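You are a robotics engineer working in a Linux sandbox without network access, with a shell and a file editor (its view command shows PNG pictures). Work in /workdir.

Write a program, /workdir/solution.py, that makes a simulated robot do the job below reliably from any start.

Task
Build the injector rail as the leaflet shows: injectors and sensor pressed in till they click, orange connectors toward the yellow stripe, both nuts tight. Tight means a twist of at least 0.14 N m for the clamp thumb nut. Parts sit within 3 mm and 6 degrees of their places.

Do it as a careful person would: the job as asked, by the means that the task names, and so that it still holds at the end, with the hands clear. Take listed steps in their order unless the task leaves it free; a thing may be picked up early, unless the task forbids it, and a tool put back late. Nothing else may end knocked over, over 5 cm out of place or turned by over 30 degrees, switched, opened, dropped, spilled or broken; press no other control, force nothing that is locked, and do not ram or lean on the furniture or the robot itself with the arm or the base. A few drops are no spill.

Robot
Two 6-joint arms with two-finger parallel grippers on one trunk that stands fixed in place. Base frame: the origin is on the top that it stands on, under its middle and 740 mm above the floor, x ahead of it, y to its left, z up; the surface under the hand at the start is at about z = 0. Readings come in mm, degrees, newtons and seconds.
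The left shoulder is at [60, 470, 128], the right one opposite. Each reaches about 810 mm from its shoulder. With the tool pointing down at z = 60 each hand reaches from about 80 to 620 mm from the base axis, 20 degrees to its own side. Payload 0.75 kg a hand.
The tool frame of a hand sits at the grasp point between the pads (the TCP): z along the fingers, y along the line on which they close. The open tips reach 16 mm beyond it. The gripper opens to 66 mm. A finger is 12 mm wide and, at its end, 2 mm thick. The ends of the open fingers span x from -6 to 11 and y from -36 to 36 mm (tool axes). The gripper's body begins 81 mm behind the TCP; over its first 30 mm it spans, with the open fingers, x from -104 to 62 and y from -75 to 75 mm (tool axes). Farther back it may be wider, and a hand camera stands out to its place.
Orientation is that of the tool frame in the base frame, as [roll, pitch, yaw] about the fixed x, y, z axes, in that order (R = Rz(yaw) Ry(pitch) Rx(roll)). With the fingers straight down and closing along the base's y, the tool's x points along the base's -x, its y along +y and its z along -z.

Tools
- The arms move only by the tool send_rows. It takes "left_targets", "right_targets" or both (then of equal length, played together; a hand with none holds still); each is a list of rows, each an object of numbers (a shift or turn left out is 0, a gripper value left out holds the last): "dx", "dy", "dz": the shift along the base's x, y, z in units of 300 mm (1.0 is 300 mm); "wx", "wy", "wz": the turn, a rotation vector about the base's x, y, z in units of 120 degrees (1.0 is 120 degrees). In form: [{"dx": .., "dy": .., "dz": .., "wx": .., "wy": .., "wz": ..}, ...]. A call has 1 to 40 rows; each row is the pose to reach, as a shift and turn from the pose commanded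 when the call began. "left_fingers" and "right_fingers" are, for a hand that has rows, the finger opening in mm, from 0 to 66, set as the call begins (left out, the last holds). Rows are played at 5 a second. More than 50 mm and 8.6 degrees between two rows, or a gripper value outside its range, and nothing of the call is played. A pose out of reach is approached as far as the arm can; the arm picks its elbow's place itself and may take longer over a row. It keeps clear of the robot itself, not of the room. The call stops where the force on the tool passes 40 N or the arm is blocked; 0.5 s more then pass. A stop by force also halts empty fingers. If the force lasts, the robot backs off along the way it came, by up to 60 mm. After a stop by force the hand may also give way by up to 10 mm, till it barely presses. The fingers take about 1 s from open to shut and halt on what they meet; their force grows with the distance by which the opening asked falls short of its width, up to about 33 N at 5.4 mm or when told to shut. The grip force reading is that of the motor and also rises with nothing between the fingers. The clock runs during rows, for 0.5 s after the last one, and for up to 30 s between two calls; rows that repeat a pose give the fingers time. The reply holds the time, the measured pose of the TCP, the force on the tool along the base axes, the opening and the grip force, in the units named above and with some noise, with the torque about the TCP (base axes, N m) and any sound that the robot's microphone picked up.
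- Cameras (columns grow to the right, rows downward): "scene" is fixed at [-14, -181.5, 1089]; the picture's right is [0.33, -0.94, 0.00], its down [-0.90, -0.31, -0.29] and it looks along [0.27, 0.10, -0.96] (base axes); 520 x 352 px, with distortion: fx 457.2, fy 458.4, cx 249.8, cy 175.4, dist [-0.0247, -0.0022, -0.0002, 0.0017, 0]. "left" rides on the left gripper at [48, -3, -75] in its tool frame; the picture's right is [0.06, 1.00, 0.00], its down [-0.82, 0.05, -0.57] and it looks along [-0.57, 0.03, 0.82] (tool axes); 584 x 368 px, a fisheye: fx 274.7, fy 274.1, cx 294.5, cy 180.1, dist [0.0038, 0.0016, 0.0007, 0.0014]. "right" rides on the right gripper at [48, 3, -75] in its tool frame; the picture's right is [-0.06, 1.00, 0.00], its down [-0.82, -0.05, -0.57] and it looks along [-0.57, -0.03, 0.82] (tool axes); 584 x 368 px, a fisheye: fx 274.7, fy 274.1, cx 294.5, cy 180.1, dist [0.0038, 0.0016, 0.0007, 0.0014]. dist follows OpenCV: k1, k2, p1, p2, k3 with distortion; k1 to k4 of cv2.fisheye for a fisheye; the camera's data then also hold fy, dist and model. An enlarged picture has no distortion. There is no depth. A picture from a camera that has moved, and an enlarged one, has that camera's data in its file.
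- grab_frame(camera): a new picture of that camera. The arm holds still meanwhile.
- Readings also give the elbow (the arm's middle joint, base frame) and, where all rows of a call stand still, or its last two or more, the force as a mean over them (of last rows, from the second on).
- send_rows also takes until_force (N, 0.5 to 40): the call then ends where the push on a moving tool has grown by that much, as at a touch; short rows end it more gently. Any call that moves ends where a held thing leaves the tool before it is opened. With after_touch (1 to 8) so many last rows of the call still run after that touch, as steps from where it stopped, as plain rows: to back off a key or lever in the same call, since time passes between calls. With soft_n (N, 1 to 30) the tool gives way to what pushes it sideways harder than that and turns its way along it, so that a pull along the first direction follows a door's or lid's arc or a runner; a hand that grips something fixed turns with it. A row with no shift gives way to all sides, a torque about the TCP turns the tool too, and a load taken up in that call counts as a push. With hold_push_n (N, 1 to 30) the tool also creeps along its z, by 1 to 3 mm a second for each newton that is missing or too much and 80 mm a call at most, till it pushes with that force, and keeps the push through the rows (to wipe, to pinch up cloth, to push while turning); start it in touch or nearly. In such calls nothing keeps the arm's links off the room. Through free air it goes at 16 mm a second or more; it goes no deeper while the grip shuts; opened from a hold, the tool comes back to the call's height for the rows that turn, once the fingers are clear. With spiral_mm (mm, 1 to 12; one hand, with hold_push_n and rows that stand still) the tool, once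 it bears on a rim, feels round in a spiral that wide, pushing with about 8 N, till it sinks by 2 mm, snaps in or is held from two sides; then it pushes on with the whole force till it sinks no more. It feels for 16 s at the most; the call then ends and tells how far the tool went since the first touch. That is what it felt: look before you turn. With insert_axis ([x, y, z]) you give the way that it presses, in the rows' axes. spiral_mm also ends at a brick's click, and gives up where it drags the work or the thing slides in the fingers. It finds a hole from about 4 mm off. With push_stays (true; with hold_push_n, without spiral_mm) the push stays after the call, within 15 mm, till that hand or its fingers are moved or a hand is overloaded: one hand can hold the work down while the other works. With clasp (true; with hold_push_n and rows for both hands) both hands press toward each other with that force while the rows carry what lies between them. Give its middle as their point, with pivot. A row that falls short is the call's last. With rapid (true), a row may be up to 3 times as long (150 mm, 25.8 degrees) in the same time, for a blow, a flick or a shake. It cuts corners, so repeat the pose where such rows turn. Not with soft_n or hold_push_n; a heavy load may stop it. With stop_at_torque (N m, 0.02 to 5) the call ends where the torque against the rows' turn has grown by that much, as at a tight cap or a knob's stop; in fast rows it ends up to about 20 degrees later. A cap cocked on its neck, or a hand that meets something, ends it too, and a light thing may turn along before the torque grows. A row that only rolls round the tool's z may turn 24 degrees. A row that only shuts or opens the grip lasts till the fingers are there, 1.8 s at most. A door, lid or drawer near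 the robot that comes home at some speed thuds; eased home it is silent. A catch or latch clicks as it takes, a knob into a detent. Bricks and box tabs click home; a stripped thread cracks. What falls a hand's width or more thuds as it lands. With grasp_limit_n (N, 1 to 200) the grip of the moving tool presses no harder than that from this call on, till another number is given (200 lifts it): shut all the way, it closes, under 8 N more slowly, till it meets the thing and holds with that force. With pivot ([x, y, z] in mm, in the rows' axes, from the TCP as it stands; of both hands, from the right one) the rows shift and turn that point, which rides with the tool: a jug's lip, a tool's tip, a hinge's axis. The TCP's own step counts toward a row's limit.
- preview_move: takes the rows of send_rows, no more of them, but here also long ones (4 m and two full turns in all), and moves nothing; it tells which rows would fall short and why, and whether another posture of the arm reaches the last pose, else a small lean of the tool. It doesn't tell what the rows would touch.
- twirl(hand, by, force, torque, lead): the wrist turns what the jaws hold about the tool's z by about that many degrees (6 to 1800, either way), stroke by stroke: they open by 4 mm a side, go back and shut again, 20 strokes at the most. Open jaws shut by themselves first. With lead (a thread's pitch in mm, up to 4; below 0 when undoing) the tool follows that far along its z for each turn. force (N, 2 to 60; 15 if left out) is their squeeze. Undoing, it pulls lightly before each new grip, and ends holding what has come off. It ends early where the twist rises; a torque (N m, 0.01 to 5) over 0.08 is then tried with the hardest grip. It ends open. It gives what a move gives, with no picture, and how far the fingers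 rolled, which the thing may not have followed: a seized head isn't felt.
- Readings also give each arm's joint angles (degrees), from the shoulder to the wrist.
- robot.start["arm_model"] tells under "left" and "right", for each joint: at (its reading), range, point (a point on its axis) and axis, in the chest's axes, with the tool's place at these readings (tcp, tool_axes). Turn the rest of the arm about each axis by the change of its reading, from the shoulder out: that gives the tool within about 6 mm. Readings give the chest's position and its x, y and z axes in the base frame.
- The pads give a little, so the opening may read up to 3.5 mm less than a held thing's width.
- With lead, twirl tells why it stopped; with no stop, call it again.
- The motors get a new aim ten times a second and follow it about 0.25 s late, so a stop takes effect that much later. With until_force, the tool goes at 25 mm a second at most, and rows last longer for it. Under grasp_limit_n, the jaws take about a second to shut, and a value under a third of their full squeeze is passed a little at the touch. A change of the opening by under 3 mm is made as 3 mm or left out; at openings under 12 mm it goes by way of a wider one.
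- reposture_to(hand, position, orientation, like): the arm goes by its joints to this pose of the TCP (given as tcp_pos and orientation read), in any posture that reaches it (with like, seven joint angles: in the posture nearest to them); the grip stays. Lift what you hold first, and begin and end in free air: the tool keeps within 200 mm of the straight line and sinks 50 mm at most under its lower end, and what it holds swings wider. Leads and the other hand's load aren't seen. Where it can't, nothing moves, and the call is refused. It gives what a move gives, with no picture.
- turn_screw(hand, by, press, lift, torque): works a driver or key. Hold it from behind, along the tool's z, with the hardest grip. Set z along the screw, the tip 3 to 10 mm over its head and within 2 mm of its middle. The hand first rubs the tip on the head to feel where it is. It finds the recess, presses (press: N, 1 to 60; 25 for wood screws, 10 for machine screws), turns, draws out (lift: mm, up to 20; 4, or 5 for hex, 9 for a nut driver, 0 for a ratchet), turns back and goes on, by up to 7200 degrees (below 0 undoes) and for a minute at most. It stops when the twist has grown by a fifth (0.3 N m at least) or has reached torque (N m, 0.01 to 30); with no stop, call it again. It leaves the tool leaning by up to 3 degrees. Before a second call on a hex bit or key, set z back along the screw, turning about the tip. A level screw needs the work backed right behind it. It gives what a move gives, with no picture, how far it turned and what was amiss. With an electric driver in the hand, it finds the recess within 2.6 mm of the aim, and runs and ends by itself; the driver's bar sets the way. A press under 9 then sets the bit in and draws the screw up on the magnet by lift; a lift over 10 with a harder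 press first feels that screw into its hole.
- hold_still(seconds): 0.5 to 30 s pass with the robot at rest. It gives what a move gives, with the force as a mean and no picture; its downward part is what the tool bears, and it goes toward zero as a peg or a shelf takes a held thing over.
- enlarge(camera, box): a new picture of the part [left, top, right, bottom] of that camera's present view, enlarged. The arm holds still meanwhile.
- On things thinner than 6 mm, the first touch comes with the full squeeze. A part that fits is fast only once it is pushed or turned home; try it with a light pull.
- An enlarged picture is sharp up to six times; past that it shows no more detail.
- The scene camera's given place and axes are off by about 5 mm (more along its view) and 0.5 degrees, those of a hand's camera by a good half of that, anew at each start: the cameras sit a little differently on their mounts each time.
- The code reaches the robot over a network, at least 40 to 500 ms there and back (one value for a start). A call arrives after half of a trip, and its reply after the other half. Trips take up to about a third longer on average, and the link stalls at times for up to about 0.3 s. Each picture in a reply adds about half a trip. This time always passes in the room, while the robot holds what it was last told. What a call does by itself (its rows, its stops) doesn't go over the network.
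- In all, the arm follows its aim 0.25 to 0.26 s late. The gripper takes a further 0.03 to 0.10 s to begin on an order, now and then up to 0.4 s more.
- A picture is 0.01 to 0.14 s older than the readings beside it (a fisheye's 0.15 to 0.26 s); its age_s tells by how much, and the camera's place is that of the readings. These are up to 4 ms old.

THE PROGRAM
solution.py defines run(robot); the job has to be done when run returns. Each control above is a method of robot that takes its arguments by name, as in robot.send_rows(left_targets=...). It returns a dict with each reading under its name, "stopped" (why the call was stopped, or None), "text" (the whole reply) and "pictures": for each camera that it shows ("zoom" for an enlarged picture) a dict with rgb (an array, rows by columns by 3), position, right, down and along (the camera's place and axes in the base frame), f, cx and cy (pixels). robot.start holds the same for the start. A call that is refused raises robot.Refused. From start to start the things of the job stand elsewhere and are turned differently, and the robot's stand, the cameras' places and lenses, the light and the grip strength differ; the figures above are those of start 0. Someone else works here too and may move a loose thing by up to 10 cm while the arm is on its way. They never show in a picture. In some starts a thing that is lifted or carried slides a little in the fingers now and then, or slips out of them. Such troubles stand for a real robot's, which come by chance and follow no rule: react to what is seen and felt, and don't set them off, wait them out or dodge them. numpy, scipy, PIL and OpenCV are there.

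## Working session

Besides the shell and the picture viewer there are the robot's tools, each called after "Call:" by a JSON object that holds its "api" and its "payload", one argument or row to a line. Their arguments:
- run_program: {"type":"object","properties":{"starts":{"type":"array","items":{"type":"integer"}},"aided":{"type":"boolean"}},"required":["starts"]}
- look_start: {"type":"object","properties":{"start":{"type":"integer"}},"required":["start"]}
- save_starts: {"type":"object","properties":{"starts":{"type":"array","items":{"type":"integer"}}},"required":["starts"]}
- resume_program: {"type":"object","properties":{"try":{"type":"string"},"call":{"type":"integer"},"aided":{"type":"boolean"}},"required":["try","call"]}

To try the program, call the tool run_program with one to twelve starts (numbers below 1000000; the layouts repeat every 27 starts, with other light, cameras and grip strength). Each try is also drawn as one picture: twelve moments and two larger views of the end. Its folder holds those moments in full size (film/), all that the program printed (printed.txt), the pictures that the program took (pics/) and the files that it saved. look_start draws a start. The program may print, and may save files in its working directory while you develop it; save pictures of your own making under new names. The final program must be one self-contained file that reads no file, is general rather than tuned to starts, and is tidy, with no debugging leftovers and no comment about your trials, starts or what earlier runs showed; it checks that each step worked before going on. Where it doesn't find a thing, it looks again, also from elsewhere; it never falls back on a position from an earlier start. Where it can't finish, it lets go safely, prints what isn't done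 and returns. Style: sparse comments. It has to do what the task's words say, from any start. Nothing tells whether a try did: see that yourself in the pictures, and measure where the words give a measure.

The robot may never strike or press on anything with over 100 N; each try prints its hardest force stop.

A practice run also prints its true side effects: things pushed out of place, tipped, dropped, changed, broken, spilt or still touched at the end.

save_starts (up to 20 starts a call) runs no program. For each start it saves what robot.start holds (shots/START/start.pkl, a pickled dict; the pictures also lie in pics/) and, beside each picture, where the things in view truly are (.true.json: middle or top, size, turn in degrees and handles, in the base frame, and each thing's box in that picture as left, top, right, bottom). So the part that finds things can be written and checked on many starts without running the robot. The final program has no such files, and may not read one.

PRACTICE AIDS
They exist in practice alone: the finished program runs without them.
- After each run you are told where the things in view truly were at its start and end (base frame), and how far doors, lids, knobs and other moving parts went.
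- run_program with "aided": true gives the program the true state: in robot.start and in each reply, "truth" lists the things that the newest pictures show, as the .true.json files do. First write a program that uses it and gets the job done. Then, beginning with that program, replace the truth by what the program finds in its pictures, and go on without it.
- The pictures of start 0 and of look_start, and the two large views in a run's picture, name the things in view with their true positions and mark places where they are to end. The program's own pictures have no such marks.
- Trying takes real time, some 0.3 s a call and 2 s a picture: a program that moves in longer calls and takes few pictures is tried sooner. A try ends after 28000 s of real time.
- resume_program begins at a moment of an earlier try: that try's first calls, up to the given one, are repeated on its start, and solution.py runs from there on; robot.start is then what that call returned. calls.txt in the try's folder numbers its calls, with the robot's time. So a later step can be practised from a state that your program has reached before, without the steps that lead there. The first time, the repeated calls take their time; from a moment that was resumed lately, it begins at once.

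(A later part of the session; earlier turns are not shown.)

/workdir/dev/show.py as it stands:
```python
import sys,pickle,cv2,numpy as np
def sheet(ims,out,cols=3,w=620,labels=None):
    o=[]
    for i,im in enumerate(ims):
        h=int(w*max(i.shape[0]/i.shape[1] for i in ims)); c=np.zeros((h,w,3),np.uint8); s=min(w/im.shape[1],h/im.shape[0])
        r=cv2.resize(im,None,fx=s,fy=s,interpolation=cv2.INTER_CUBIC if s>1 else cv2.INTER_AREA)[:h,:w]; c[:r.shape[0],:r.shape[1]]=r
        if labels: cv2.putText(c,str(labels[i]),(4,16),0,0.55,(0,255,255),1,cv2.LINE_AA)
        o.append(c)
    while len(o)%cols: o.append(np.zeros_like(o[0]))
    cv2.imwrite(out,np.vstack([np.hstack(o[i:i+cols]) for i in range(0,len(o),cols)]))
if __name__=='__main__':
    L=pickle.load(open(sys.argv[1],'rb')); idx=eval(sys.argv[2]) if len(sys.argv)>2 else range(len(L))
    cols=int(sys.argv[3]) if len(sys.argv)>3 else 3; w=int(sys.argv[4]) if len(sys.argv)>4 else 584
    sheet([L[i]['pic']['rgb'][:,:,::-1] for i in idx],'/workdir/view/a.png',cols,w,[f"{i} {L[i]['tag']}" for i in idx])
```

```bash
cd /workdir; wc -l src/*; cat src/g_plan.py
```

```text
   148 src/a_geom.py
   139 src/b_vision.py
   280 src/c_arm.py
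    75 src/d_room.py
   139 src/e_detect.py
    54 src/e_zcalib.py
    96 src/f_move.py
   145 src/g_plan.py
   286 src/h_find.py
   591 src/i_job.py
  1953 total
# ---------------------------------------------------------------- choosing grasps

# For each part: height of the grasp on its axis, how far the fingertips go past it, the opening to come with and to shut to, squeeze.
GRIPS = {'seal': (8, 3, 29, 14.5, 200), 'injector': (71.5, 4.5, 27, 0, 20), 'sensor': (30, 4.5, 32, 0, 20),
         'bar': (4, 1, 33, 0, 15), 'nut': (10, 6.5, 33, 0, 10)}
NOZZLE = 13
SINK = {'injector': 22, 'sensor': 8}  # how far the hand goes on down once the part has entered its port


def upright(T):
    return T[2, 2] > .7


def inverted(T):
    return T[2, 2] < -.7


def turned(seat, step=15):
    return [seat @ spin(Z * a) for a in range(0, 360, step)]


def grasp_pose(kind, azimuth, lean, height):
    """The tool's pose in the part's frame."""
    depth, pad = GRIPS[kind][1], 0 if kind == 'nut' else PAD
    if kind in ('seal', 'bar', 'nut') and abs(lean) < 60:
        depth -= (8.3 - pad) * abs(np.sin(np.radians(lean)))
    return pose(downward(azimuth, lean), Z * height) @ shift(-pad, 0, depth - 16)


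def grasps(kind, T, final):
    """Grasps of a part that rests at T, each with how awkward it is; only final ones can take it to its place."""
    height, up = GRIPS[kind][0] - 2.5 * (kind == 'seal' and not final), heading(T[2, :2])
    if kind == 'bar':
        return [(shift(x, 0, 0) @ grasp_pose(kind, azimuth, lean, height), abs(lean) / 15 + abs(x) / 4)
                for azimuth in (0, 180) for lean in (0, -12, 12, -24, 24) + (-40, 40) * (not final) for x in (0,) + (-40, 40) * (not final)]
    if kind in TUMBLED and final and not upright(T):
        return []
    if kind == 'nut' and inverted(T):
        over = shift(0, 0, 18) @ spin(X * 180)
        return [(over @ G, cost) for G, cost in grasps(kind, T @ over, final)]
    if upright(T):
        level = [azimuth for azimuth in up + np.arange(0, 360, 15) if abs(T[2, :3] @ downward(azimuth)[:, 1]) < .1]
        most = {'nut': 0, 'seal': 24}.get(kind, 90) if final else 90
        return [(grasp_pose(kind, azimuth, lean, height), abs(lean) / 8 + (lean / 10) ** 2 * (final and kind == 'seal'))
                for azimuth in level for lean in (0, -12, 12, -24, 24, 40, -49) if abs(lean) <= most]
    if kind in TUMBLED:
        ways = [(0, lean, height) for lean in (40, 49, 70, 90, 115)]
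    else:
        heights = [height] + [NOZZLE] * (kind == 'injector' and not final)
        ways = list(itertools.product((0, -15, 15, -30, 30), (45, 52, 60, 70, 90) + (110, 130) * (not final), heights))
    return [(grasp_pose(kind, up + side + roll, lean * sign, at), abs(roll) / 12 + abs(lean - 56) / 20 + 3 * (sign < 0 and kind == 'injector') + 3 * (at != height))
            for side, sign in ((0, 1), (180, -1)) for roll, lean, at in ways]


class Planner(Mover):
    def __init__(self, robot):
        super().__init__(robot)
        self.tried = []
        blade = FINGER[::5] + 16 * Y
        self.hull = np.vstack([lattice(*PALM, 40), lattice((30, 63), (-10, 10), (-95, -66), 40), lattice((-105, -40), (-23, 23), (-140, -80), 70),
                               blade, blade * (1, -1, 1)])

    def strain(self, arm, poses, fine=False):
        """How near the arm is to its limits, its foot and the wall, at these poses and just over them; for fine work a bent elbow is steadier."""
        q = np.array([arm.solve(poses), arm.solve(shift(0, 0, 25) @ poses)])
        q[1, ..., 2] = q[1, ..., 2].clip(LOWEST[2])
        hand = self.hull @ poses[..., :3, :3].swapaxes(-1, -2) + poses[..., None, :3, 3] - arm.base[:3, 3] * (1, 1, 0)
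        foot = np.hypot((np.hypot(hand[..., 0], hand[..., 1]) - 104).clip(0), (hand[..., 2] - 72).clip(0)).min(-1) - 8
        spare = np.concatenate([np.minimum(q - LOWEST, HIGHEST - q).min(0), np.stack([foot, arm.elbow_room(q).min(0) - 22], -1)], -1)
        cost = (1 - spare / (10, 10, 22, 20, 12, 10, 14, 30)).clip(0) @ (2, 2, 4, 2, 2, 3, 5, 2) + (35 - q[0, ..., 4]).clip(0) / 8
        return np.where(spare.min(-1) < 0, np.inf, cost + fine * (68 - q[0, ..., 2]).clip(0) / 4)

    def staleness(self, poses):
        """A cost for each time that such tool poses have been tried before."""
        return 2 * sum((norm(poses[..., :3, 3] - T[:3, 3], axis=-1) < 10) & ((poses[..., :3, :3] * T[:3, :3]).sum((-1, -2)) > 2.6) for T in self.tried)

    def crowding(self, T, opening, thing, lenient=False):
        """How near the open hand is to other things, at T and on its way there."""
        points, floor = apply(T, hand_points(opening)), min(0, thing.bottom(thing.T))
        if points[:, 2].min() < floor + 1 or apply(T, HAND_BODY)[:, 2].min() < floor + 9 - 4 * lenient:
            return np.inf
        gap = clearance(np.vstack([points, points[::2] + 12 * Z, points[1::2] + 25 * Z]), self.others(thing), 10)
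        return np.inf if gap < 1.5 - lenient else (10 - gap) / 3

    def carry(self, thing, T, targets, limit=np.inf, fine=False):
        """The best way to take a thing from T to one of the target poses: (cost, arm, grasp, target), or None."""
        opening, targets, best, options = GRIPS[thing.kind][2], np.array(targets), None, []
        for G, cost in grasps(thing.kind, T, fine):
            for arm in self.arms:
                total = cost + self.strain(arm, T @ G) + self.strain(arm, targets @ G, fine) + self.staleness(T @ G) + self.staleness(targets @ G)
                options += [(total[k], arm, G, k) for k in np.flatnonzero(total < limit)]
        at_pick, weighed, sunk = {}, 0, shift(0, 0, -SINK.get(thing.kind, 0) * fine)
        for total, arm, G, k in sorted(options, key=lambda o: o[0]):
            if total >= limit or (best and weighed > 60):
                break
            if id(G) not in at_pick:
                at_pick[id(G)] = self.crowding(T @ G, opening, thing)
            total += at_pick[id(G)]
            if total < limit:
                total += self.crowding(sunk @ targets[k] @ G, opening - 3, thing)
                weighed += 1
            if total < limit:
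                limit, best = total, (total, arm, G, targets[k])
        return best

    def free_spots(self, thing, goal):
        """Places on the table that both the arm nearest the thing and the arm nearest its goal reach, best first."""
        giver, taker = (min(self.arms, key=lambda arm: norm(arm.base[:3, 3] - p)) for p in (thing.middle, goal))
        spots, out = [], []
        for x, y in itertools.product(range(120, 500, 25), range(-400, 401, 25)):
            away = {arm: norm(arm.base[:2, 3] - (x, y)) for arm in self.arms}
            farthest = max(away[giver], away[taker], 480)
            if farthest < 580 and min(away.values()) > 260:
                gap = clearance(ring(thing.radius * .7, 8, x, y, 12), self.others(thing), 70)
                if gap > 22:
                    spots.append((farthest / 15 - gap / 10 + norm(thing.middle[:2] - (x, y)) / 400, x, y))
        for _, x, y in sorted(spots):
            if all(np.hypot(x - u, y - v) > 60 for u, v in out):
                out.append((x, y))
        return out[:10]

    def relay(self, thing, targets, limit):
        """The best first leg to a free spot on the table from where a thing can go on to its targets, or None."""
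        if limit < 2.5:
            return None
        round_one, spots = thing.kind in TUMBLED, self.free_spots(thing, targets[0, :3, 3])
        usual = max(RESTS.get(thing.kind, [np.eye(4)])[:2], key=lambda R: R[2, :3] @ thing.T[2, :3])
        best = None
        # A seal or nut that cannot be stood up at once is first laid on its side, facing a better way.
        for rest in [usual] + TUMBLED.get(thing.kind, [])[:not upright(thing.T)]:
            direct = rest is usual
            rest = shift(*-apply(rest, thing.centre)[:2], 0) @ rest
            for count, (x, y) in enumerate(spots):
                for yaw in [0] if round_one and direct else range(0, 360, 30):
                    T = shift(x, y, 0) @ spin(Z * yaw) @ rest
                    second = self.carry(thing, T, targets if direct else turned(shift(x, y, 0), 30), limit, fine=direct)
                    first = second and self.carry(thing, thing.T, turned(T) if round_one else [T], (limit - second[0]) * 2)
                    if first:
                        limit, best = second[0] + first[0] / 2, first
                if best and count >= 2:
                    break
            if best:
                return best
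```

```bash
cd /workdir; cat dev/t36.py; cat dev/t20.py; cat dev/lib.py; cat dev/build.sh; cat dev/devkit.py
```

```text
import sys; sys.argv=['', '[]', '0']
exec(open('t20.py').read())
s=23
J=Job(types.SimpleNamespace(start=pickle.load(open(f'/workdir/shots/{s}/start.pkl','rb'))))
J.things+=layout(s); J.rail=J.of('rail')[0]; J.place_wall()
print([(t.kind,t.middle) for t in J.things if norm(t.middle[:2]-(235,410))<250])
for t in J.of('seal'): J.things.remove(t)
for x in PORTS: J.fitted['seal',x]=shift(x,0,29.5)
thing=min(J.of('injector'),key=lambda t:norm(t.middle[:2]-(235,410))); print(thing.T, thing.bottom(thing.T))
for t in J.of('injector'):
    if t is not thing: J.things.remove(t)
for x in (-60,-20,20): J.fitted['injector',x]=shift(x,0,13.5)@spin(Z*180)
J.reshape()
for G,c in grasps('injector',thing.T,False):
    for arm in J.arms:
        st=J.strain(arm,thing.T@G)
        if st<np.inf: print(arm.side,'%.1f %.1f %.1f'%(c,st,J.crowding(thing.T@G,27,thing)),G[:3,2],G[:3,3],arm.solve(thing.T@G))
targets=J.rail.T@np.array(turned(shift(60,0,40.5),15))
print(J.carry(thing,thing.T,targets,fine=True)); print(J.free_spots(thing,targets[0,:3,3]))
from lib import *
import sys
src=open('devkit.py').read(); exec(src[src.index('def truth_things'):src.index('NAMES =')])
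def layout(s):
    T={}
    for f in glob.glob(f'/workdir/shots/{s}/pics/*.true.json'):
        for t in json.load(open(f))['things']: T[(t['name'],tuple(t['centre']))]=t
    return truth_things(T.values())
def simulate(s, seed):
    rng=np.random.default_rng(seed*100+s)
    J=Job(types.SimpleNamespace(start=pickle.load(open(f'/workdir/shots/{s}/start.pkl','rb'))))
    J.things+=layout(s); J.rail=J.of('rail')[0]; J.place_wall(); out=[]
    if seed:
        for t in J.of(*PLACES):
            if rng.random()<.4:
                for _ in range(30):
                    a=rng.uniform(0,6.3); old=t.T; t.T=shift(*rng.uniform(60,100)*np.array([np.cos(a),np.sin(a),0]))@old
                    if clearance(apply(t.T,t.cloud),J.others(t),30)>8 and min(norm(t.middle[:2]-a.base[:2,3]) for a in J.arms)<600: break
                    t.T=old
    for kind,h,step in (('seal',34,15),('injector',40.5,15),('sensor',34,15),('bar',90,180),('nut',90,15)):
        while J.of(kind) and J.vacant(kind):
            x=J.vacant(kind)[0]; t0=time.process_time(); targets=J.rail.T@np.array(turned(shift(x,0,h),step)); tag=kind[0].upper() if kind!='seal' else 's'
            before=[t.middle for t in J.of(kind)]
            try:
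                for n in range(4):
                    thing,(cost,arm,G,target),relay=J.choose(kind,targets)
                    tag+='%s%.0f'%(arm.side[0],cost)
                    try:
                        arm.opening=GRIPS[kind][2]; arm.q=arm.solve(pose(downward(),(270,470*arm.sign,260)))
                        J.route(arm,arm.solve(shift(0,0,25)@thing.T@G)); arm.q=arm.solve(shift(0,0,25)@thing.T@G)
                        arm.held,arm.hold=thing,inv(G); arm.opening=15; J.route(arm,arm.solve(shift(0,0,20)@target@G))
                    except Trouble as e: tag+='!ROUTE'
                    arm.held=None
                    thing.T=target
                    if not relay: break
                else: tag+='!LOOP'
                J.mount(thing,shift(x,0,SEAT[kind])@spin(Z*180))
            except Trouble as e:
                tag+='!FAIL%s'%np.array(before).round().tolist(); J.last_seen={}
            dt=time.process_time()-t0
            out.append(tag+('(%.0fs)'%dt if dt>8 else ''))
    print(s,seed,' '.join(out),flush=True)
for s in eval(sys.argv[1]): simulate(s,int(sys.argv[2]))
import glob, pickle, json, os, sys
exec(compile(''.join(open(f).read() for f in sorted(glob.glob('/workdir/src/[a-z]_*.py'))), 'src', 'exec'))
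np.set_printoptions(precision=2, suppress=True, linewidth=200)
def log(*a): pass
def dump(*a): return 0
from show import sheet
def survey(path):
    d = pickle.load(open(path, 'rb')); ps = []
    for p in d['pictures']:
        P = Picture(p['data']); P.pose = p['pose']; P.tag = p['tag']; ps.append(P)
    truth = []
    for t in [t for ts in d['truth'] for t in ts]:
        if not any(u['name'] == t['name'] and norm(np.subtract(u['centre'], t['centre'])) < 5 for u in truth): truth.append(t)
    return ps, truth, d['rail']
def crop(P, p, size, out=240):
    c = apply(inv(P.pose), p); u = P.project(c)[0]; h = size / 2 * P.f / norm(c)
    M = np.array([[out / 2 / h, 0, out / 2 - u[0] * out / 2 / h], [0, out / 2 / h, out / 2 - u[1] * out / 2 / h]])
    return cv2.warpAffine(P.rgb[:, :, ::-1], M, (out, out), flags=cv2.INTER_CUBIC)
import types, time
def job(run, step=None):
    run = sorted(glob.glob(f'/workdir/runs/{run}'))[-1]; s = int(run.split('start')[1].split('_')[0]) % 27
    J = Job(types.SimpleNamespace(start=pickle.load(open(f'/workdir/shots/{s}/start.pkl', 'rb'))))
    path = sorted(glob.glob(run + '/step*.pkl'))[-1] if step is None else run + '/step%02d.pkl' % step
    x, P, J.fitted, things, arms = pickle.load(open(path, 'rb')); J.things = J.of('wall')
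    for k, T, seat in things:
        if k == 'wall': continue
        t = Thing(k, T); J.things.append(t); t.seat = seat
    J.rail = J.of('rail')[0]; J.cal = Calibration(J.arms, J.rail); J.cal.x, J.cal.P = x, P; J.cal.publish(); J.reshape(); J.surveyed = True; J.place_wall()
    return J
def picture(run, n):
    d = pickle.load(open(glob.glob(f'/workdir/runs/{run}/dbg/{n:03d}_*.pkl')[0], 'rb')); P = Picture(d['data']); P.pose = d['pose']; return P, d
#!/bin/bash
# build.sh EXPERIMENT : sources + aids + experiment -> solution.py
cd /workdir; cat src/[a-z]_*.py dev/devkit.py $1 > solution.py; python3 -m py_compile solution.py
# ---- development aids
import pickle as _pk, os as _os, time as _time
np.set_printoptions(precision=2, suppress=True, linewidth=200)
TIME_CAP = 2900
_F = open('out.txt', 'w', buffering=1); _N = [0]; _os.makedirs('dbg', exist_ok=True)
def log(*a): print(*a, file=_F)
def dump(tag, picture, items=(), screens=()):
    im = np.ascontiguousarray(picture.rgb[:, :, ::-1]); eye = inv(picture.pose)
    for (shape, T), col in zip(items, [(0, 255, 255), (255, 255, 0), (255, 0, 255), (0, 255, 0)] * 9):
        for x, y in outline(shape, eye @ T, picture, [(s, eye @ S) for s, S in screens])[1]:
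            cv2.circle(im, (int(x * 16), int(y * 16)), 10, col, -1, cv2.LINE_AA, 4)
    _N[0] += 1; name = f'dbg/{_N[0]:03d}_{tag.replace(" ", "_")}'
    cv2.imwrite(name + '.jpg', im, [1, 92])
    _pk.dump(dict(data=picture.data, pose=picture.pose, items=[T for _, T in items], screens=screens and [S for _, S in screens]), open(name + '.pkl', 'wb'))
    return _N[0]
def truth_things(truth):
    out = []
    for t in truth:
        c, yaw, n = np.array(t['centre']), t['yaw'], t['name']; flat = pose(turn(Z * yaw), c * [1, 1, 0])
        if n == 'injector rail body': out.append(Thing('rail', flat @ shift(-12.5, 0, 0)))
        elif n == 'injector seal': out.append(Thing('seal', flat))
        elif n == 'clamp bar': out.append(Thing('bar', flat))
        elif n == 'clamp thumb nut': out.append(Thing('nut', flat))
        elif n == 'injector block': out.append(Thing('long block', flat))
        elif n == 'sensor block': out.append(Thing('square block', flat))
        elif n == 'leaflet': out.append(Thing('leaflet', flat @ shift(0, -96.5, 0)))
        elif n == 'gas injector': out.append(Thing('injector', flat @ shift(0, 0, 11) @ spin(-Z * 90) @ spin(Y * 90) @ spin(-Z * 10) @ shift(0, -7, -39)))
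        elif n == 'pressure sensor': out.append(Thing('sensor', flat @ shift(0, 0, 10.4) @ spin(Y * 90) @ shift(0, 0, -23)))
    return out
NAMES = {'seal': 'injector seal', 'injector': 'gas injector', 'sensor': 'pressure sensor', 'bar': 'clamp bar', 'nut': 'clamp thumb nut', 'rail': 'injector rail body'}
def tr(arm, kind, p):
    if 'truth' not in arm.robot.start: return ''
    c = [t for t in arm.robot.grab_frame(camera=arm.side).get('truth', []) if t['name'] == NAMES[kind]]
    if not c: return None
    t = min(c, key=lambda t: norm(np.array(t['centre'][:2]) - p[:2])); return t['centre'], t['yaw'], t.get('tilt')
def says(arm): return ' | '.join(l for l in arm.reply['text'].split('\n') if not l.startswith(('left', 'right', 'chest', 'time_s')))
def save(J, name=None):
    name = name or 'step%02d' % len(J.fitted)
    _pk.dump((J.cal.x, J.cal.P, J.fitted, [(t.kind, t.T, t.seat) for t in J.things], [(a.aim, a.lag, a.parked, a.hold, a.held and J.things.index(a.held), a.taken_at) for a in J.arms]), open(name + '.pkl', 'wb'))
    log('SAVED', name, max(a.reply['time_s'] for a in J.arms), 'cpu %.0f' % _time.process_time())
def restore(J, path):
    x, P, J.fitted, things, arms = _pk.load(open(path, 'rb')); J.things = []
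    for k, T, seat in things:
        t = Thing(k, T); J.things.append(t); t.seat = seat
    J.rail = J.of('rail')[0]; J.cal = Calibration(J.arms, J.rail); J.cal.x, J.cal.P = x, P; J.cal.publish(); J.reshape(); J.surveyed = True
    if not J.of('wall'): J.things += [Thing('wall', shift(780, 0, 0)), Thing('wall', spin(Z * 90))]; J.place_wall()
    J.arms[0].wall = J.of('wall')[1].T[1, 3]
    for a, (aim, lag, parked, hold, held, at) in zip(J.arms, arms): a.aim, a.lag, a.parked, a.hold, a.held, a.doubt, a.taken_at = aim, lag, parked, hold, held and J.things[held], 0, at
    return J
def resumed(robot, path):
    s = dict(robot.hold_still(seconds=.5)); s['pictures'] = {}
    for c in ('left', 'right'):
        r = robot.grab_frame(camera=c); s['pictures'][c] = r['pictures'][c]
    if 'truth' in r: s['truth'] = r['truth']
    robot.start = s
    return restore(Job(robot), path)
def go_through(J):
    try:
        J.work(); log('DONE')
    except Exception:
        import traceback; log(traceback.format_exc())
    J.withdraw()
```

```bash
cd /workdir; cat src/a_geom.py src/b_vision.py src/c_arm.py
```

```text
"""Builds the injector rail: seals, injectors, sensor, clamp bar and thumb nuts."""
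import itertools
from contextlib import suppress
from functools import cached_property, partial

import cv2
import numpy as np
from numpy.linalg import inv, norm
from scipy.spatial import ConvexHull

# ---------------------------------------------------------------- geometry (mm, degrees)

X, Y, Z = np.eye(3)


def turn(vector):
    return cv2.Rodrigues(np.radians(np.asarray(vector, float)))[0]


def angles(R):
    return np.degrees(cv2.Rodrigues(np.ascontiguousarray(R[:3, :3]))[0].ravel())


def pose(R=None, p=None):
    T = np.eye(4)
    if R is not None:
        T[:3, :3] = R
    if p is not None:
        T[:3, 3] = p
    return T


def shift(x, y, z):
    return pose(None, (x, y, z))


def spin(vector):
    return pose(turn(vector))


def apply(T, points):
    return np.asarray(points) @ T[:3, :3].T + T[:3, 3]


def unit(v):
    return v / (norm(v) + 1e-12)


def wrap(a):
    return (a + 180) % 360 - 180


def heading(v):
    return np.degrees(np.arctan2(v[1], v[0]))


def between(a, b):
    return np.degrees(np.arccos(np.clip(unit(a) @ unit(b), -1, 1)))


def swing(a, b):
    """The least turn that takes direction a to direction b."""
    return turn(unit(np.cross(a, b)) * between(a, b))


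def nudge(T, x, centre=(0, 0, 0)):
    """T shifted by x[:3] and turned by x[3:] about its own point centre."""
    R, c = turn(x[3:]), apply(T, centre)
    return pose(R, c - R @ c + x[:3]) @ T


def difference(A, B, centre=(0, 0, 0)):
    return np.r_[apply(A, centre) - apply(B, centre), angles(A[:3, :3] @ B[:3, :3].T)]


def spread_along(R, sigmas):
    """The covariance of a pose whose shifts and turns along the axes R have these spreads."""
    A = np.kron(np.eye(2), R[:3, :3]) * sigmas
    return A @ A.T


def downward(yaw=0, pitch=0, roll=0):
    return turn(Z * yaw) @ np.diag([-1., 1, -1]) @ turn(Y * pitch) @ turn(X * roll)


def ring(r, z, x=0, y=0, n=40):
    a = np.arange(n) * 2 * np.pi / n
    return np.c_[x + r * np.cos(a), y + r * np.sin(a), np.full(n, z)]


class Solid:
    """A convex piece, or the rim of a hole; with a colour, its outline is looked for in pictures."""

    def __init__(self, points, colour=None):
        self.points, self.colour = np.array(points, float), colour
        self.planes = None if colour in ('lit', 'lit green') else np.unique(ConvexHull(self.points).equations.round(5), axis=0)


def hole(r, z, colour, x=0):
    return Solid(ring(r, z, x), colour)


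def lathe(profile, colour=None, x=0):
    return Solid(np.vstack([ring(r, z, x) for r, z in profile]), colour)


def rod(r, z0, z1, colour=None, x=0):
    return lathe([(r, z0), (r, z1)], colour, x)


def box(xs, ys, zs, colour=None):
    return Solid(list(itertools.product(xs, ys, zs)), colour)


def rounded_box(xs, ys, zs, r, colour):
    corner = [(.4 * r, 0), (.8 * r, .2 * r), (r, .8 * r)]
    P = lathe([(a, zs[0] + b) for a, b in corner] + [(a, zs[1] - b) for a, b in corner[::-1]]).points
    P[:, :2] += np.where(P[:, :2] > 0, (xs[1] - r, ys[1] - r), (xs[0] + r, ys[0] + r))
    return Solid(P, colour)


# ---------------------------------------------------------------- the parts, each in its own frame

PORTS, STUDS, SENSOR_PORT = (-60, -20, 20, 60), (-94, 94), 128
RAIL_TOP, SHOULDER, STUD_TOP = 34, 75, 90
PLACES = {'seal': PORTS, 'injector': PORTS, 'sensor': [SENSOR_PORT], 'bar': [0], 'nut': STUDS}  # in the leaflet's order
SHAPES = {
    'rail': [box((-108, 146), (-16.85, 16.85), (4, RAIL_TOP), 'red'), box((-80, 80), (-36, -24), (3.9, 4.1), 'yellow'),
             box((-125, 163), (-40, 40), (0, 3.8)), box((-138, -108), (-9, 9), (10, 28)), hole(5, RAIL_TOP, 'lit', SENSOR_PORT)]
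            + [hole(9.2, RAIL_TOP, 'lit', x) for x in PORTS]
            + [rod(r, z0, z1, None, x) for x in STUDS for r, z0, z1 in ((6.3, RAIL_TOP, SHOULDER), (3, SHOULDER, STUD_TOP))],
    'seal': [lathe([(8.2, 0), (9, .8), (9, 10.2), (8.2, 11)], 'green'), hole(5.35, 10.1, 'lit green')],
    'injector': [rod(4.9, 0, 26), lathe([(9.3, 25.8), (11.15, 27.6), (11.15, 36.8)]), lathe([(10.9, 36.8), (10.9, 58.9), (9.3, 60.5)], 'black'),
                 lathe([(4.45, 60.5), (4.45, 77), (3.45, 78)], 'brass'), rounded_box((-7.2, 7.2), (9, 25), (41.1, 54.5), 1.9, 'orange')],
    'sensor': [lathe([(3.9, 0), (4.9, 1), (4.9, 14.2)], 'brass'), lathe([(9.8, 14.2), (10.35, 14.8), (10.35, 18.4), (9.8, 19)], 'brass'),
               lathe([(8.4, 19), (10.35, 21), (10.35, 35.9), (8.1, 38.2)], 'blue'), lathe([(5.9, 38.2), (5.9, 45.5), (5.4, 46)], 'black')],
    'bar': [box((-106, 106), (-11, 11), (0, 8), 'steel')] + [hole(5.4, 8, 'lit', x) for x in PORTS] + [hole(3.5, 8, 'lit', x) for x in STUDS],
    'nut': [lathe([(10.5, 4.7), (11, 5.2), (11, 15.5), (10.5, 16)], 'brass'), rod(8, 0, 4.7, 'brass'), hole(3.3, 16, 'lit'), hole(3.3, 0, 'lit')],
}


def fingers(opening, tips_only=False):
    blade = [(16, (-1.65, 8.3), (0, 1.85)), (-20, (-16.4, 16.9), (4.6, 13.8))] + [(-48, (-28, 27), (6, 29))] * (not tips_only)
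    slide = [(-52, (-28, 10), (8, 70)), (-80, (-28, 27), (8, 70))]
    return [Solid([(x, s * (opening / 2 + y), z) for z, xs, ys in levels for x in xs for y in ys], 'black')
            for levels in [blade] + [slide] * (not tips_only) for s in (-1, 1)]


# ---------------------------------------------------------------- pictures


class Picture:
    def __init__(self, data):
        self.data, self.rgb, self.f = data, data['rgb'], data['f']
        self.given = pose(np.array([data['right'], data['down'], data['along']]).T, data['position'])
        self.pose = self.given
        self.maps = {}

    def project(self, points):
        """Pixels of points in the camera's frame."""
        c, d = np.atleast_2d(points), self.data
        r = np.hypot(c[:, 0], c[:, 1]) + 1e-9
        if d.get('model') == 'fisheye':
            t = np.arctan2(r, c[:, 2])
            gain = t * np.polyval(np.r_[d['dist'][::-1], 1], t * t) / r
        else:
            gain = 1 / np.maximum(c[:, 2], 1e-3)
            if 'dist' in d:
                gain = gain * np.polyval([d['dist'][1], d['dist'][0], 1], np.minimum(r * gain, 1) ** 2)
        return c[:, :2] * gain[:, None] * [self.f, d.get('fy', self.f)] + [d['cx'], d['cy']]

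    def feature(self, colour):
        """A map that is higher on that colour than on what surrounds it."""
        if colour not in self.maps:
            image = cv2.GaussianBlur(self.rgb.astype('f4'), (0, 0), .8) + 12
            R, G, B = (image / 100).transpose(2, 0, 1)
            r, g, b = np.log(image).transpose(2, 0, 1)
            self.maps[colour] = {'red': R - G, 'orange': 1.5 * np.minimum(R - G, 2.5 * (G - B)), 'yellow': G - B, 'brass': 2 * (G - B),
                                 'green': 1.5 * (g - r).clip(-.05), 'blue': b - r, 'steel': 3 * (b - r), 'wood': 3 * (r - b),
                                 'black': -(r + g + b) / 3, 'lit': r, 'lit green': g}[colour]
        return self.maps[colour]

    def edges(self, pixels, normals, colours, blur):
        """How sharply each colour falls off outward at pixels (points x trials x 2), from -1 to 1."""
        out = np.zeros(pixels.shape[:2], 'f4')
        for colour in set(colours):
            key, rows = (colour, round(blur, 1)), colours == colour
            if key not in self.maps:
                soft = cv2.GaussianBlur(self.feature(colour), (0, 0), blur)
                self.maps[key] = np.dstack([cv2.Sobel(soft, -1, 1, 0), cv2.Sobel(soft, -1, 0, 1)]) * np.float32(-.31 * np.hypot(blur, 1.2))
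            slope = cv2.remap(self.maps[key], pixels[rows].astype('f4'), None, cv2.INTER_LINEAR)
            out[rows] = (slope * normals[rows, None]).sum(2)
        return out / (np.abs(out) + .15)


def hidden(points, eye, solids, margin):
    out = np.zeros(len(points), bool)
    for s in solids:
        if s.planes is not None:
            a = points @ s.planes[:, :3].T + s.planes[:, 3] - margin
            b = (eye - points) @ s.planes[:, :3].T
            t = -a / np.where(np.abs(b) < 1e-9, 1e-9, b)
            out |= np.where(b < 0, t, 0).max(1).clip(0) < np.where(b >= 0, t, 1).min(1)
    return out


def outline(shape, T, picture, screens=()):
    """The visible outline of a shape at T in the camera's frame: points, pixels, outward normals, colours."""
    P, D, C = [np.zeros((0, 3))], [np.zeros((0, 3))], []
    for s in shape:
        c = apply(T, s.points)
        if s.colour is None or c[:, 2].max() < 20:
            continue
        hull = cv2.convexHull((1000 * c[:, :2] / c[:, 2:].clip(5)).astype('f4'), returnPoints=False)[:, 0]
        a, b = s.points[hull], s.points[np.roll(hull, -1)]
        length = norm(b - a, axis=1)
        end = np.cumsum(length)
        n = int(np.clip(end[-1] * picture.f / norm(c, axis=1).min() / 6, 16, 300))
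        at = (np.arange(n) + .5) * end[-1] / n
        k = np.searchsorted(end, at)
        along = (b - a)[k] / length[k, None]
        P.append(b[k] - along * (end[k] - at)[:, None])
        D.append(-along if s.planes is None else along)
        C += [s.colour] * n
    P, D, C = np.vstack(P), np.vstack(D), np.array(C, str)
    c = apply(T, P)
    u = picture.project(c)
    t = picture.project(apply(T, P + .05 * D)) - u
    N = np.c_[t[:, 1], -t[:, 0]] / (norm(t, axis=1)[:, None] + 1e-12)
    keep = (c[:, 2] > 10) & (u > 4).all(1) & (u < np.array(picture.rgb.shape[1::-1]) - 5).all(1)
    eye, rim = inv(T)[:3, 3], np.char.startswith(C, 'lit') * np.sign(P[:, 2] - 1)
    keep[keep] = ~hidden((P + Z * rim[:, None])[keep], eye, shape, -.15)
    brass = keep & (C == 'brass')
    keep[brass] = ~hidden(P[brass], 2 * P[brass] - eye, [s for s in shape if s.colour == 'brass'], -.15)
    for solids, S in screens:
        keep[keep] = ~hidden(apply(inv(S), c[keep]), inv(S)[:3, 3], solids, .4)
    return P[keep], u[keep], N[keep], C[keep]


class Fit:
    """Fits a shape's outline to a picture, from a guess with the given spread (mm, degrees; base axes).

    T is the pose in the base frame, count the outline's points in view, score the share of them found within slack,
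    info how well the picture fixes the pose, and spread the doubt that is left.
    """

    def __init__(self, shape, guess, picture, screens=(), reach=6., spread=(5, 5, 5, 3, 3, 3), centre=None, slack=.25):
        self.T, self.score, self.count, self.centre = guess, 0., 0, np.zeros(3)
        eye = inv(picture.pose)
        screens = [(solids, eye @ S) for solids, S in screens]
        P, u, N, C = outline(shape, eye @ guess, picture, screens)
        if len(P) < 12:
            return
        self.centre = centre = P.mean(0) if centre is None else np.asarray(centre, float)
        scale = picture.f / norm(apply(eye @ guess, centre))
        prior = np.diag(1 / np.array(spread, float) ** 2) if np.ndim(spread) == 1 else inv(spread)
        T = guess
        if reach * scale > 5:
            step = max(1.2, reach * scale / 25)
            g = np.arange(-reach * scale, reach * scale + .1, step)
            grid = np.stack(np.meshgrid(g, g), -1).reshape(-1, 2)
            score = picture.edges(u[:, None] + grid, N, C, max(step, .5 * scale)).clip(0).mean(0)
            best = grid[(score * (1 - .15 * (grid ** 2).sum(1) / (reach * scale) ** 2)).argmax()]
            c = apply(guess, centre)
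            J = (picture.project(apply(eye, c + np.eye(3))) - picture.project(apply(eye, c))).T
            T = shift(*np.linalg.solve(100 * J.T @ J + prior[:3, :3], 100 * J.T @ best)) @ guess
        for span in np.maximum(np.array([2.5, 2, 1.3, .8, .5, .4]).clip(0, reach) * scale, [4, 4, 3, 3, 2.5, 2]):
            P, u, N, C = outline(shape, eye @ T, picture, screens)
            if len(P) < 12:
                return
            t = np.linspace(-span, span, 41)
            S = picture.edges(u[:, None] + t[:, None] * N[:, None], N, C, max(.7, span / 8))
            S[:, 1:-1] *= (S[:, 1:-1] >= S[:, :-2]) & (S[:, 1:-1] > S[:, 2:])
            S = S[:, 1:-1] * (1 - .4 * (t[1:-1] / span) ** 2)
            d, sure = t[1:-1][S.argmax(1)], (2 * S.max(1) - .3).clip(0, 1)
            J = np.stack([((picture.project(apply(eye @ nudge(T, .01 * e, centre), P)) - u) * N).sum(1) * 100 for e in np.eye(6)], 1)
            pull, x = prior @ difference(T, guess, centre), np.zeros(6)
            for tolerance in span / np.array([1, 2, 3, 4]):
                H = J.T * sure / (1 + ((d - J @ x) / tolerance) ** 2) ** 2 / max(2, span / 2) ** 2
                x = np.linalg.solve(H @ J + prior, H @ d - pull)
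            T = nudge(T, x, centre)
        found = (sure > .2) & (np.abs(d - J @ x) < max(1.2, slack * scale, picture.f / 650))
        self.shares = {colour: found[C == colour].mean() for colour in set(C)}
        self.score = np.average(list(self.shares.values()), weights=[(C == colour).sum() ** .5 for colour in self.shares])
        self.T, self.count, self.info, self.spread = T, len(P), H @ J, inv(H @ J + prior)


# ---------------------------------------------------------------- the arms

UPPER_ARM, FOREARM, HAND, CRANK = 305.94, 300., 199.8, 11.31
LOWEST, HIGHEST = np.array([-165, -95, 22, -165, 12, -170]), np.array([165, 66, 172, 165, 123, 170])
# A soft joint's command less its angle, as it turns down and up: by friction alone, and per 100 mm of lever under gravity.
LAG = np.array([[-.16, -.35, -.63, -.14, -.24, -.18], [.14, .38, .05, .14, .16, .1]])
SAG = np.array([[0, -.52, 0, -.46, -.18, 0], [0, -.15, 0, -.46, -.26, 0]])
STIFFNESS = np.array([2.9, 4.2, 7.2, 1.5, 4.5, .7])  # N m per degree
SHOULDER_JOINT, ROLL_JOINT = np.eye(6)[[1, 5]]
PAD = 3.3  # the middle of the fingertips along the tool's x
BITE = (PAD, 0, 12)  # where a held part swivels between the pads


class Trouble(Exception):
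    """A step did not work out."""


class Stopped(Trouble):
    """The robot broke a move off."""


class Missing(Trouble):
    """A thing is not to be seen where it was."""


def skeleton(q):
    """Elbow, wrist and tool pose, from the shoulder."""
    R = turn(Z * q[0])
    elbow = (R @ turn(Y * (q[1] + CRANK)))[:, 2] * UPPER_ARM
    R = R @ turn(Y * (q[1] + q[2]))
    wrist = elbow + R[:, 2] * FOREARM
    R = R @ turn(Z * q[3]) @ turn(Y * q[4]) @ turn(Z * q[5])
    return elbow, wrist, pose(R, wrist + R[:, 2] * HAND)


def joints(T):
    """The joint angles for one tool pose, or for a stack of them."""
    x, y, z = np.moveaxis(T[..., :3, 3] - T[..., :3, 2] * HAND, -1, 0)
    waist = np.arctan2(y, x)
    bend = np.arccos(np.clip((x * x + y * y + z * z - UPPER_ARM ** 2 - FOREARM ** 2) / (2 * UPPER_ARM * FOREARM), -1, 1))
    lean = np.arctan2(np.hypot(x, y), z) - np.arctan2(FOREARM * np.sin(bend), UPPER_ARM + FOREARM * np.cos(bend))
    a, b, c = np.moveaxis(T[..., :3, :3], (-2, -1), (0, 1))
    a, b = np.cos(waist) * a + np.sin(waist) * b, np.cos(waist) * b - np.sin(waist) * a
    a, c = np.cos(lean + bend) * a - np.sin(lean + bend) * c, np.sin(lean + bend) * a + np.cos(lean + bend) * c
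    q = np.stack([waist, lean, bend, np.arctan2(b[2], a[2]), np.arccos(np.clip(c[2], -1, 1)), np.arctan2(c[1], -c[0])], -1)
    return np.degrees(q) + (0, -CRANK, CRANK, 0, 0, 0)


def levers(q):
    elbow, wrist, T = skeleton(q)
    forearm, side = unit(wrist - elbow), turn(Z * q[0])[:, 1]
    hand = np.cross(Z, T[:3, 2])
    return np.array([0, np.cross(Z, .2 * elbow + .8 * wrist + 50 * T[:3, 2]) @ side / 100, 0, hand @ forearm, hand @ unit(np.cross(forearm, T[:3, 2])), 0])


class Arm:
    """Poses are true ones: the readings, put right by error (joint offsets, base shift, camera mount) and by the height felt at a spot."""

    def __init__(self, robot, side):
        self.robot, self.side, self.sign = robot, side, 1 if side == 'left' else -1
        self.base, self.wall = shift(60, 470 * self.sign, 128), np.inf
        self.error, self.felt = np.zeros(15), 0.
        self.lens = Picture(robot.start['pictures'][side])
        self.note(robot.start)
        self.bracket = inv(self.tool) @ self.lens.given
        self.lag, self.heard = LAG.copy(), ''
        self.held, self.hold, self.taken_at, self.parked = None, None, None, False
        self.recall()

    def note(self, reply):
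        r, p, y = reply[self.side + '_orientation']
        self.q = joints(inv(self.base) @ pose(turn(Z * y) @ turn(Y * p) @ turn(X * r), reply[self.side + '_tcp_pos']))
        self.carrier = None
        self.opening, self.squeeze, self.force, self.torque = (
            np.array(reply[self.side + key]) for key in ('_opening', '_finger_force', '_force', '_ft_torque'))
        self.reply = reply #dev

    def recall(self):
        """Works out the commanded posture from the motors' effort, after the robot has changed it."""
        self.aim, self.doubt = self.pushing(self.q, -self.force, -self.torque), 1.

    def tool_at(self, q, error=None):
        e = self.error if error is None else error
        return shift(*e[6:9] + Z * self.felt) @ self.base @ skeleton(q + e[:6])[2]

    def mount(self, error=None):
        e = self.error if error is None else error
        return self.bracket @ pose(turn(e[12:]), e[9:12])

    @property
    def tool(self):
        return self.tool_at(self.q)

    def solve(self, T):
        return wrap(joints(shift(*-self.error[6:9] - Z * self.felt - self.base[:3, 3]) @ T) - self.error[:6])

    def elbow_room(self, q):
        """The gap between the elbow and the wall on the left."""
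        return self.wall - 25 - self.base[1, 3] - UPPER_ARM * np.sin(np.radians(q[..., 1] + CRANK)) * np.sin(np.radians(q[..., 0]))

    def reaches(self, T, spare=0):
        q = self.solve(T)
        return bool((q > LOWEST + spare).all() and (q < HIGHEST - spare).all() and self.elbow_room(q) > 22 + 5 * spare)

    def within_reach(self, T):
        """T, leaning outward about the fingertips as far as the arm is too short for it."""
        for _ in range(80):
            if self.solve(T)[2] > LOWEST[2]:
                break
            T = nudge(T, np.r_[0, 0, 0, .4 * unit(np.cross(T[:3, 2], T[:3, 3] - self.base[:3, 3]))], BITE)
        return T

    def play(self, path, opening=None, **options):
        """Commands joint postures as rows; false if they ended at the torque asked for."""
        for first in range(0, len(path), 40):
            start, rows = skeleton(self.aim)[2], []
            for q in path[first:first + 40]:
                d = difference(skeleton(q)[2], start) / np.repeat((300, 120), 3)
                rows.append(dict(zip(('dx', 'dy', 'dz', 'wx', 'wy', 'wz'), d.tolist())))
            if opening is not None:
                options[self.side + '_fingers'] = float(opening)
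            reply = self.robot.send_rows(**{self.side + '_targets': rows}, **options)
            self.note(reply)
            self.aim, why = q, reply['stopped']
            self.heard += reply['text'].partition('heard:')[2].partition('\n')[0]
            if why:
                log('  STOP', why, self.force, self.reply[self.side + '_ft_torque']) #dev
                self.note(self.robot.send_rows(**{self.side + '_targets': [{}] * 2}))
                self.recall()
                if 'stop_at_torque' not in options:
                    raise Stopped('the %s arm was stopped: %s' % (self.side, why))
                return False
            if 'out of reach' in reply['text']:
                log('  SHORT', difference(self.tool, self.tool_at(q)), self.q) #dev
                self.recall()
                if norm(difference(self.tool, self.tool_at(q))[:3]) > 15:
                    raise Stopped('the %s arm fell short' % self.side)
        return True

    def steps(self, a, b, pace=40.):
        """Postures from a to b, evenly by the joints, none more than pace mm from the last."""
        n = 1
        while True:
            path = [a + (b - a) * k / n for k in range(n + 1)]
            poses = [skeleton(q)[2] for q in path]
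            moves = np.array([difference(B, A) for A, B in zip(poses, poses[1:])])
            over = max(norm(moves[:, :3], axis=1).max() / pace, norm(moves[:, 3:], axis=1).max() / 7.5)
            if over <= 1:
                return path[1:]
            n = int(n * over) + 1

    def lead(self, q, way):
        """The command that brings the joints to q, each turning its way (-1, 1) or resting within its friction (0)."""
        low, high = self.lag + SAG * levers(q)
        return q + (low + high) / 2 + way * (high - low) / 2

    def jacobian(self, q, point=(0, 0, 0)):
        return np.array([difference(self.tool_at(q + .01 * e), self.tool_at(q), point) * 100 for e in np.eye(6)]).T

    def pushing(self, q, force, torque=(0, 0, 0), point=(0, 0, 0)):
        """The command with which the tool's point, blocked at q, presses with this force."""
        return self.lead(q, 0) + np.r_[np.degrees(force) / 1000, torque] @ self.jacobian(q, point) / STIFFNESS

    def drive(self, goals, pace=40., learn=.12, relax=True):
        """Goes through these postures and comes to rest in the last; from its miss it learns the joints' lag."""
        path, last, aim, way = [], self.q, self.aim, np.zeros(6)
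        for q in goals:
            if q is not last:
                way = np.sign(q - last) * (np.abs(q - last) > .02)
            ahead = self.lead(q, way)
            path += self.steps(aim, ahead, pace)
            last, aim = q, ahead
        self.play(path + [aim, aim] + [self.lead(last, 0)] * relax)
        miss = (last - self.q).clip(-.7, .7) * np.abs(way)
        self.lag = (self.lag + learn * miss * np.array([way < 0, way > 0])).clip(LAG - .9, LAG + .9)
        if learn:
            self.aim, self.doubt = self.aim - .5 * self.doubt * miss, .6 * self.doubt

    def arrive(self, goals):
        """Drives through free air; after a wide miss, the commanded posture is worked out anew."""
        self.drive(goals)
        if norm(difference(self.tool, self.tool_at(goals[-1]))[:3]) > 7 and self.q[2] > 40:
            log('  RESYNC', self.q - goals[-1]) #dev
            self.lag = LAG.copy()
            self.recall()
            self.drive(goals[-1:])

    def line(self, T, pace=12., **options):
        start = self.tool
        d = difference(T, start)
        n = int(max(norm(d[:3]) / pace, norm(d[3:]) / 6)) + 1
        self.drive([self.solve(self.within_reach(nudge(start, d * k / n))) for k in range(1, n + 1)], **options)

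    def settle(self, T, point=(0, 0, 0), across=.6, along=1.2, tilt=1., tries=12):
        """Brings the tool's point to its place in T, with as few joints as will do; along is the slack on the shoulder's arc."""
        if tries and norm(difference(T, self.tool, point)[:3]) > 4:
            self.line(T, 6)
        arc = self.jacobian(self.q, point)[:, 1]
        weight = (np.eye(6) - np.outer(arc / arc[2] * (1, 1, 0, 1, 1, 1), np.eye(6)[2])) / np.c_[[across, across, along, tilt, tilt, tilt]]
        misses, lag = [], self.lag
        while True:
            d = weight @ difference(T, self.tool, point)
            misses.append(max(norm(d[:2]), abs(d[2]), norm(d[3:])))
            if misses[-1] < 1 or len(misses) > tries:
                return misses[-1] < 1
            if len(misses) > 4 and min(misses[-4:]) > max(2, .9 * min(misses[:-4])):  # something is in the way
                log('  BLOCKED', np.array(misses), self.force) #dev
                self.lag = lag
                return False
            J = weight @ self.jacobian(self.q, point)
            choices = []
            for moving in itertools.product((0, 1), repeat=6):
                change = np.linalg.lstsq(J * moving, d, rcond=None)[0] * moving
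                choices.append((norm(d - J @ change) ** 2 + .006 * ((J * moving) ** 2).sum(), change))
            change = min(choices[1:], key=lambda c: c[0])[1]
            self.drive([self.q + change], learn=.4)

    def dipped(self, q, depth, point=(0, 0, 0)):
        """The posture that is lower by the shoulder alone: the other joints stay stuck, so the tool keeps its line."""
        return q - SHOULDER_JOINT * depth / self.jacobian(q, point)[2, 1]

    def dip(self, depth, point=(0, 0, 0), **options):
        self.drive([self.dipped(self.q, depth, point)], pace=2.5, learn=0, **options)

    def touch(self, points):
        """Dips till the lowest of these points of the tool bears on something, and gives its height there, or None."""
        def height():
            return apply(self.tool, points)[:, 2].min()

        start, aim, rate = height(), self.lead(self.q, SHOULDER_JOINT), -self.jacobian(self.q, BITE)[2, 1]
        for angle in np.arange(.7, 16 / rate + 1, .35):
            self.play([aim + SHOULDER_JOINT * angle] * 2)
            log('      touch %.2f %.2f %.2f' % (angle, height(), angle - (start - height()) / rate), self.force) #dev
            if angle - (start - height()) / rate > .65:
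                self.push(0)
                return height()

    def push(self, force, point=(0, 0, 0)):
        aim = self.pushing(self.q, -Z * force, point=point)
        self.play(self.steps(self.aim, aim, 4) + [aim] * 2)

    def stroke(self, force):
        """Presses down with this force for a moment."""
        rest, aim = self.aim, self.pushing(self.q, -Z * force)
        self.play(self.steps(rest, aim, 9) + [aim] * 3 + self.steps(aim, rest, 18))

    def roll(self, angle, pace=22., **options):
        """Turns the last joint alone, to that angle."""
        aim = self.aim + ROLL_JOINT * (angle - self.q[5])
        return self.play(list(np.linspace(self.aim, aim, int(abs(angle - self.q[5]) / pace) + 2)[1:]) + [aim] * 2, **options)

    def grip(self, opening, force=200, rows=2):
        self.play([self.aim] * rows, opening, grasp_limit_n=force)

    @property
    def gripping(self):
        return self.opening > 4 and self.squeeze > 1

    def look(self, point=None, size=150):
        """A picture from the hand: the whole view, or size mm round a point."""
        if point is None:
            picture = Picture(self.robot.grab_frame(camera=self.side)['pictures'][self.side])
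        else:
            c = apply(inv(self.tool @ self.mount()), point)
            height, width = self.lens.rgb.shape[:2]
            half = np.clip(self.lens.f * np.arctan2(size / 2, norm(c)), 45, height / 2 - 1)
            u = self.lens.project(c)[0].clip(half, (width - half - 1, height - half - 1))
            picture = Picture(self.robot.enlarge(camera=self.side, box=np.r_[u - half, u + half].tolist())['pictures']['zoom'])
        if self.carrier is None:
            self.carrier = inv(picture.given) @ self.base @ skeleton(self.q)[2]
        self.q = picture.q = joints(inv(self.base) @ picture.given @ self.carrier)
        picture.pose = self.tool @ self.mount()
        return picture

    def view(self, point, distance, R, above=0):
        """The tool pose with axes R whose camera sees a point from that far, so many degrees above the picture's middle."""
        camera = pose(R) @ self.mount() @ spin(X * above)
        return pose(R, point - camera[:3, 2] * distance - camera[:3, 3])
```

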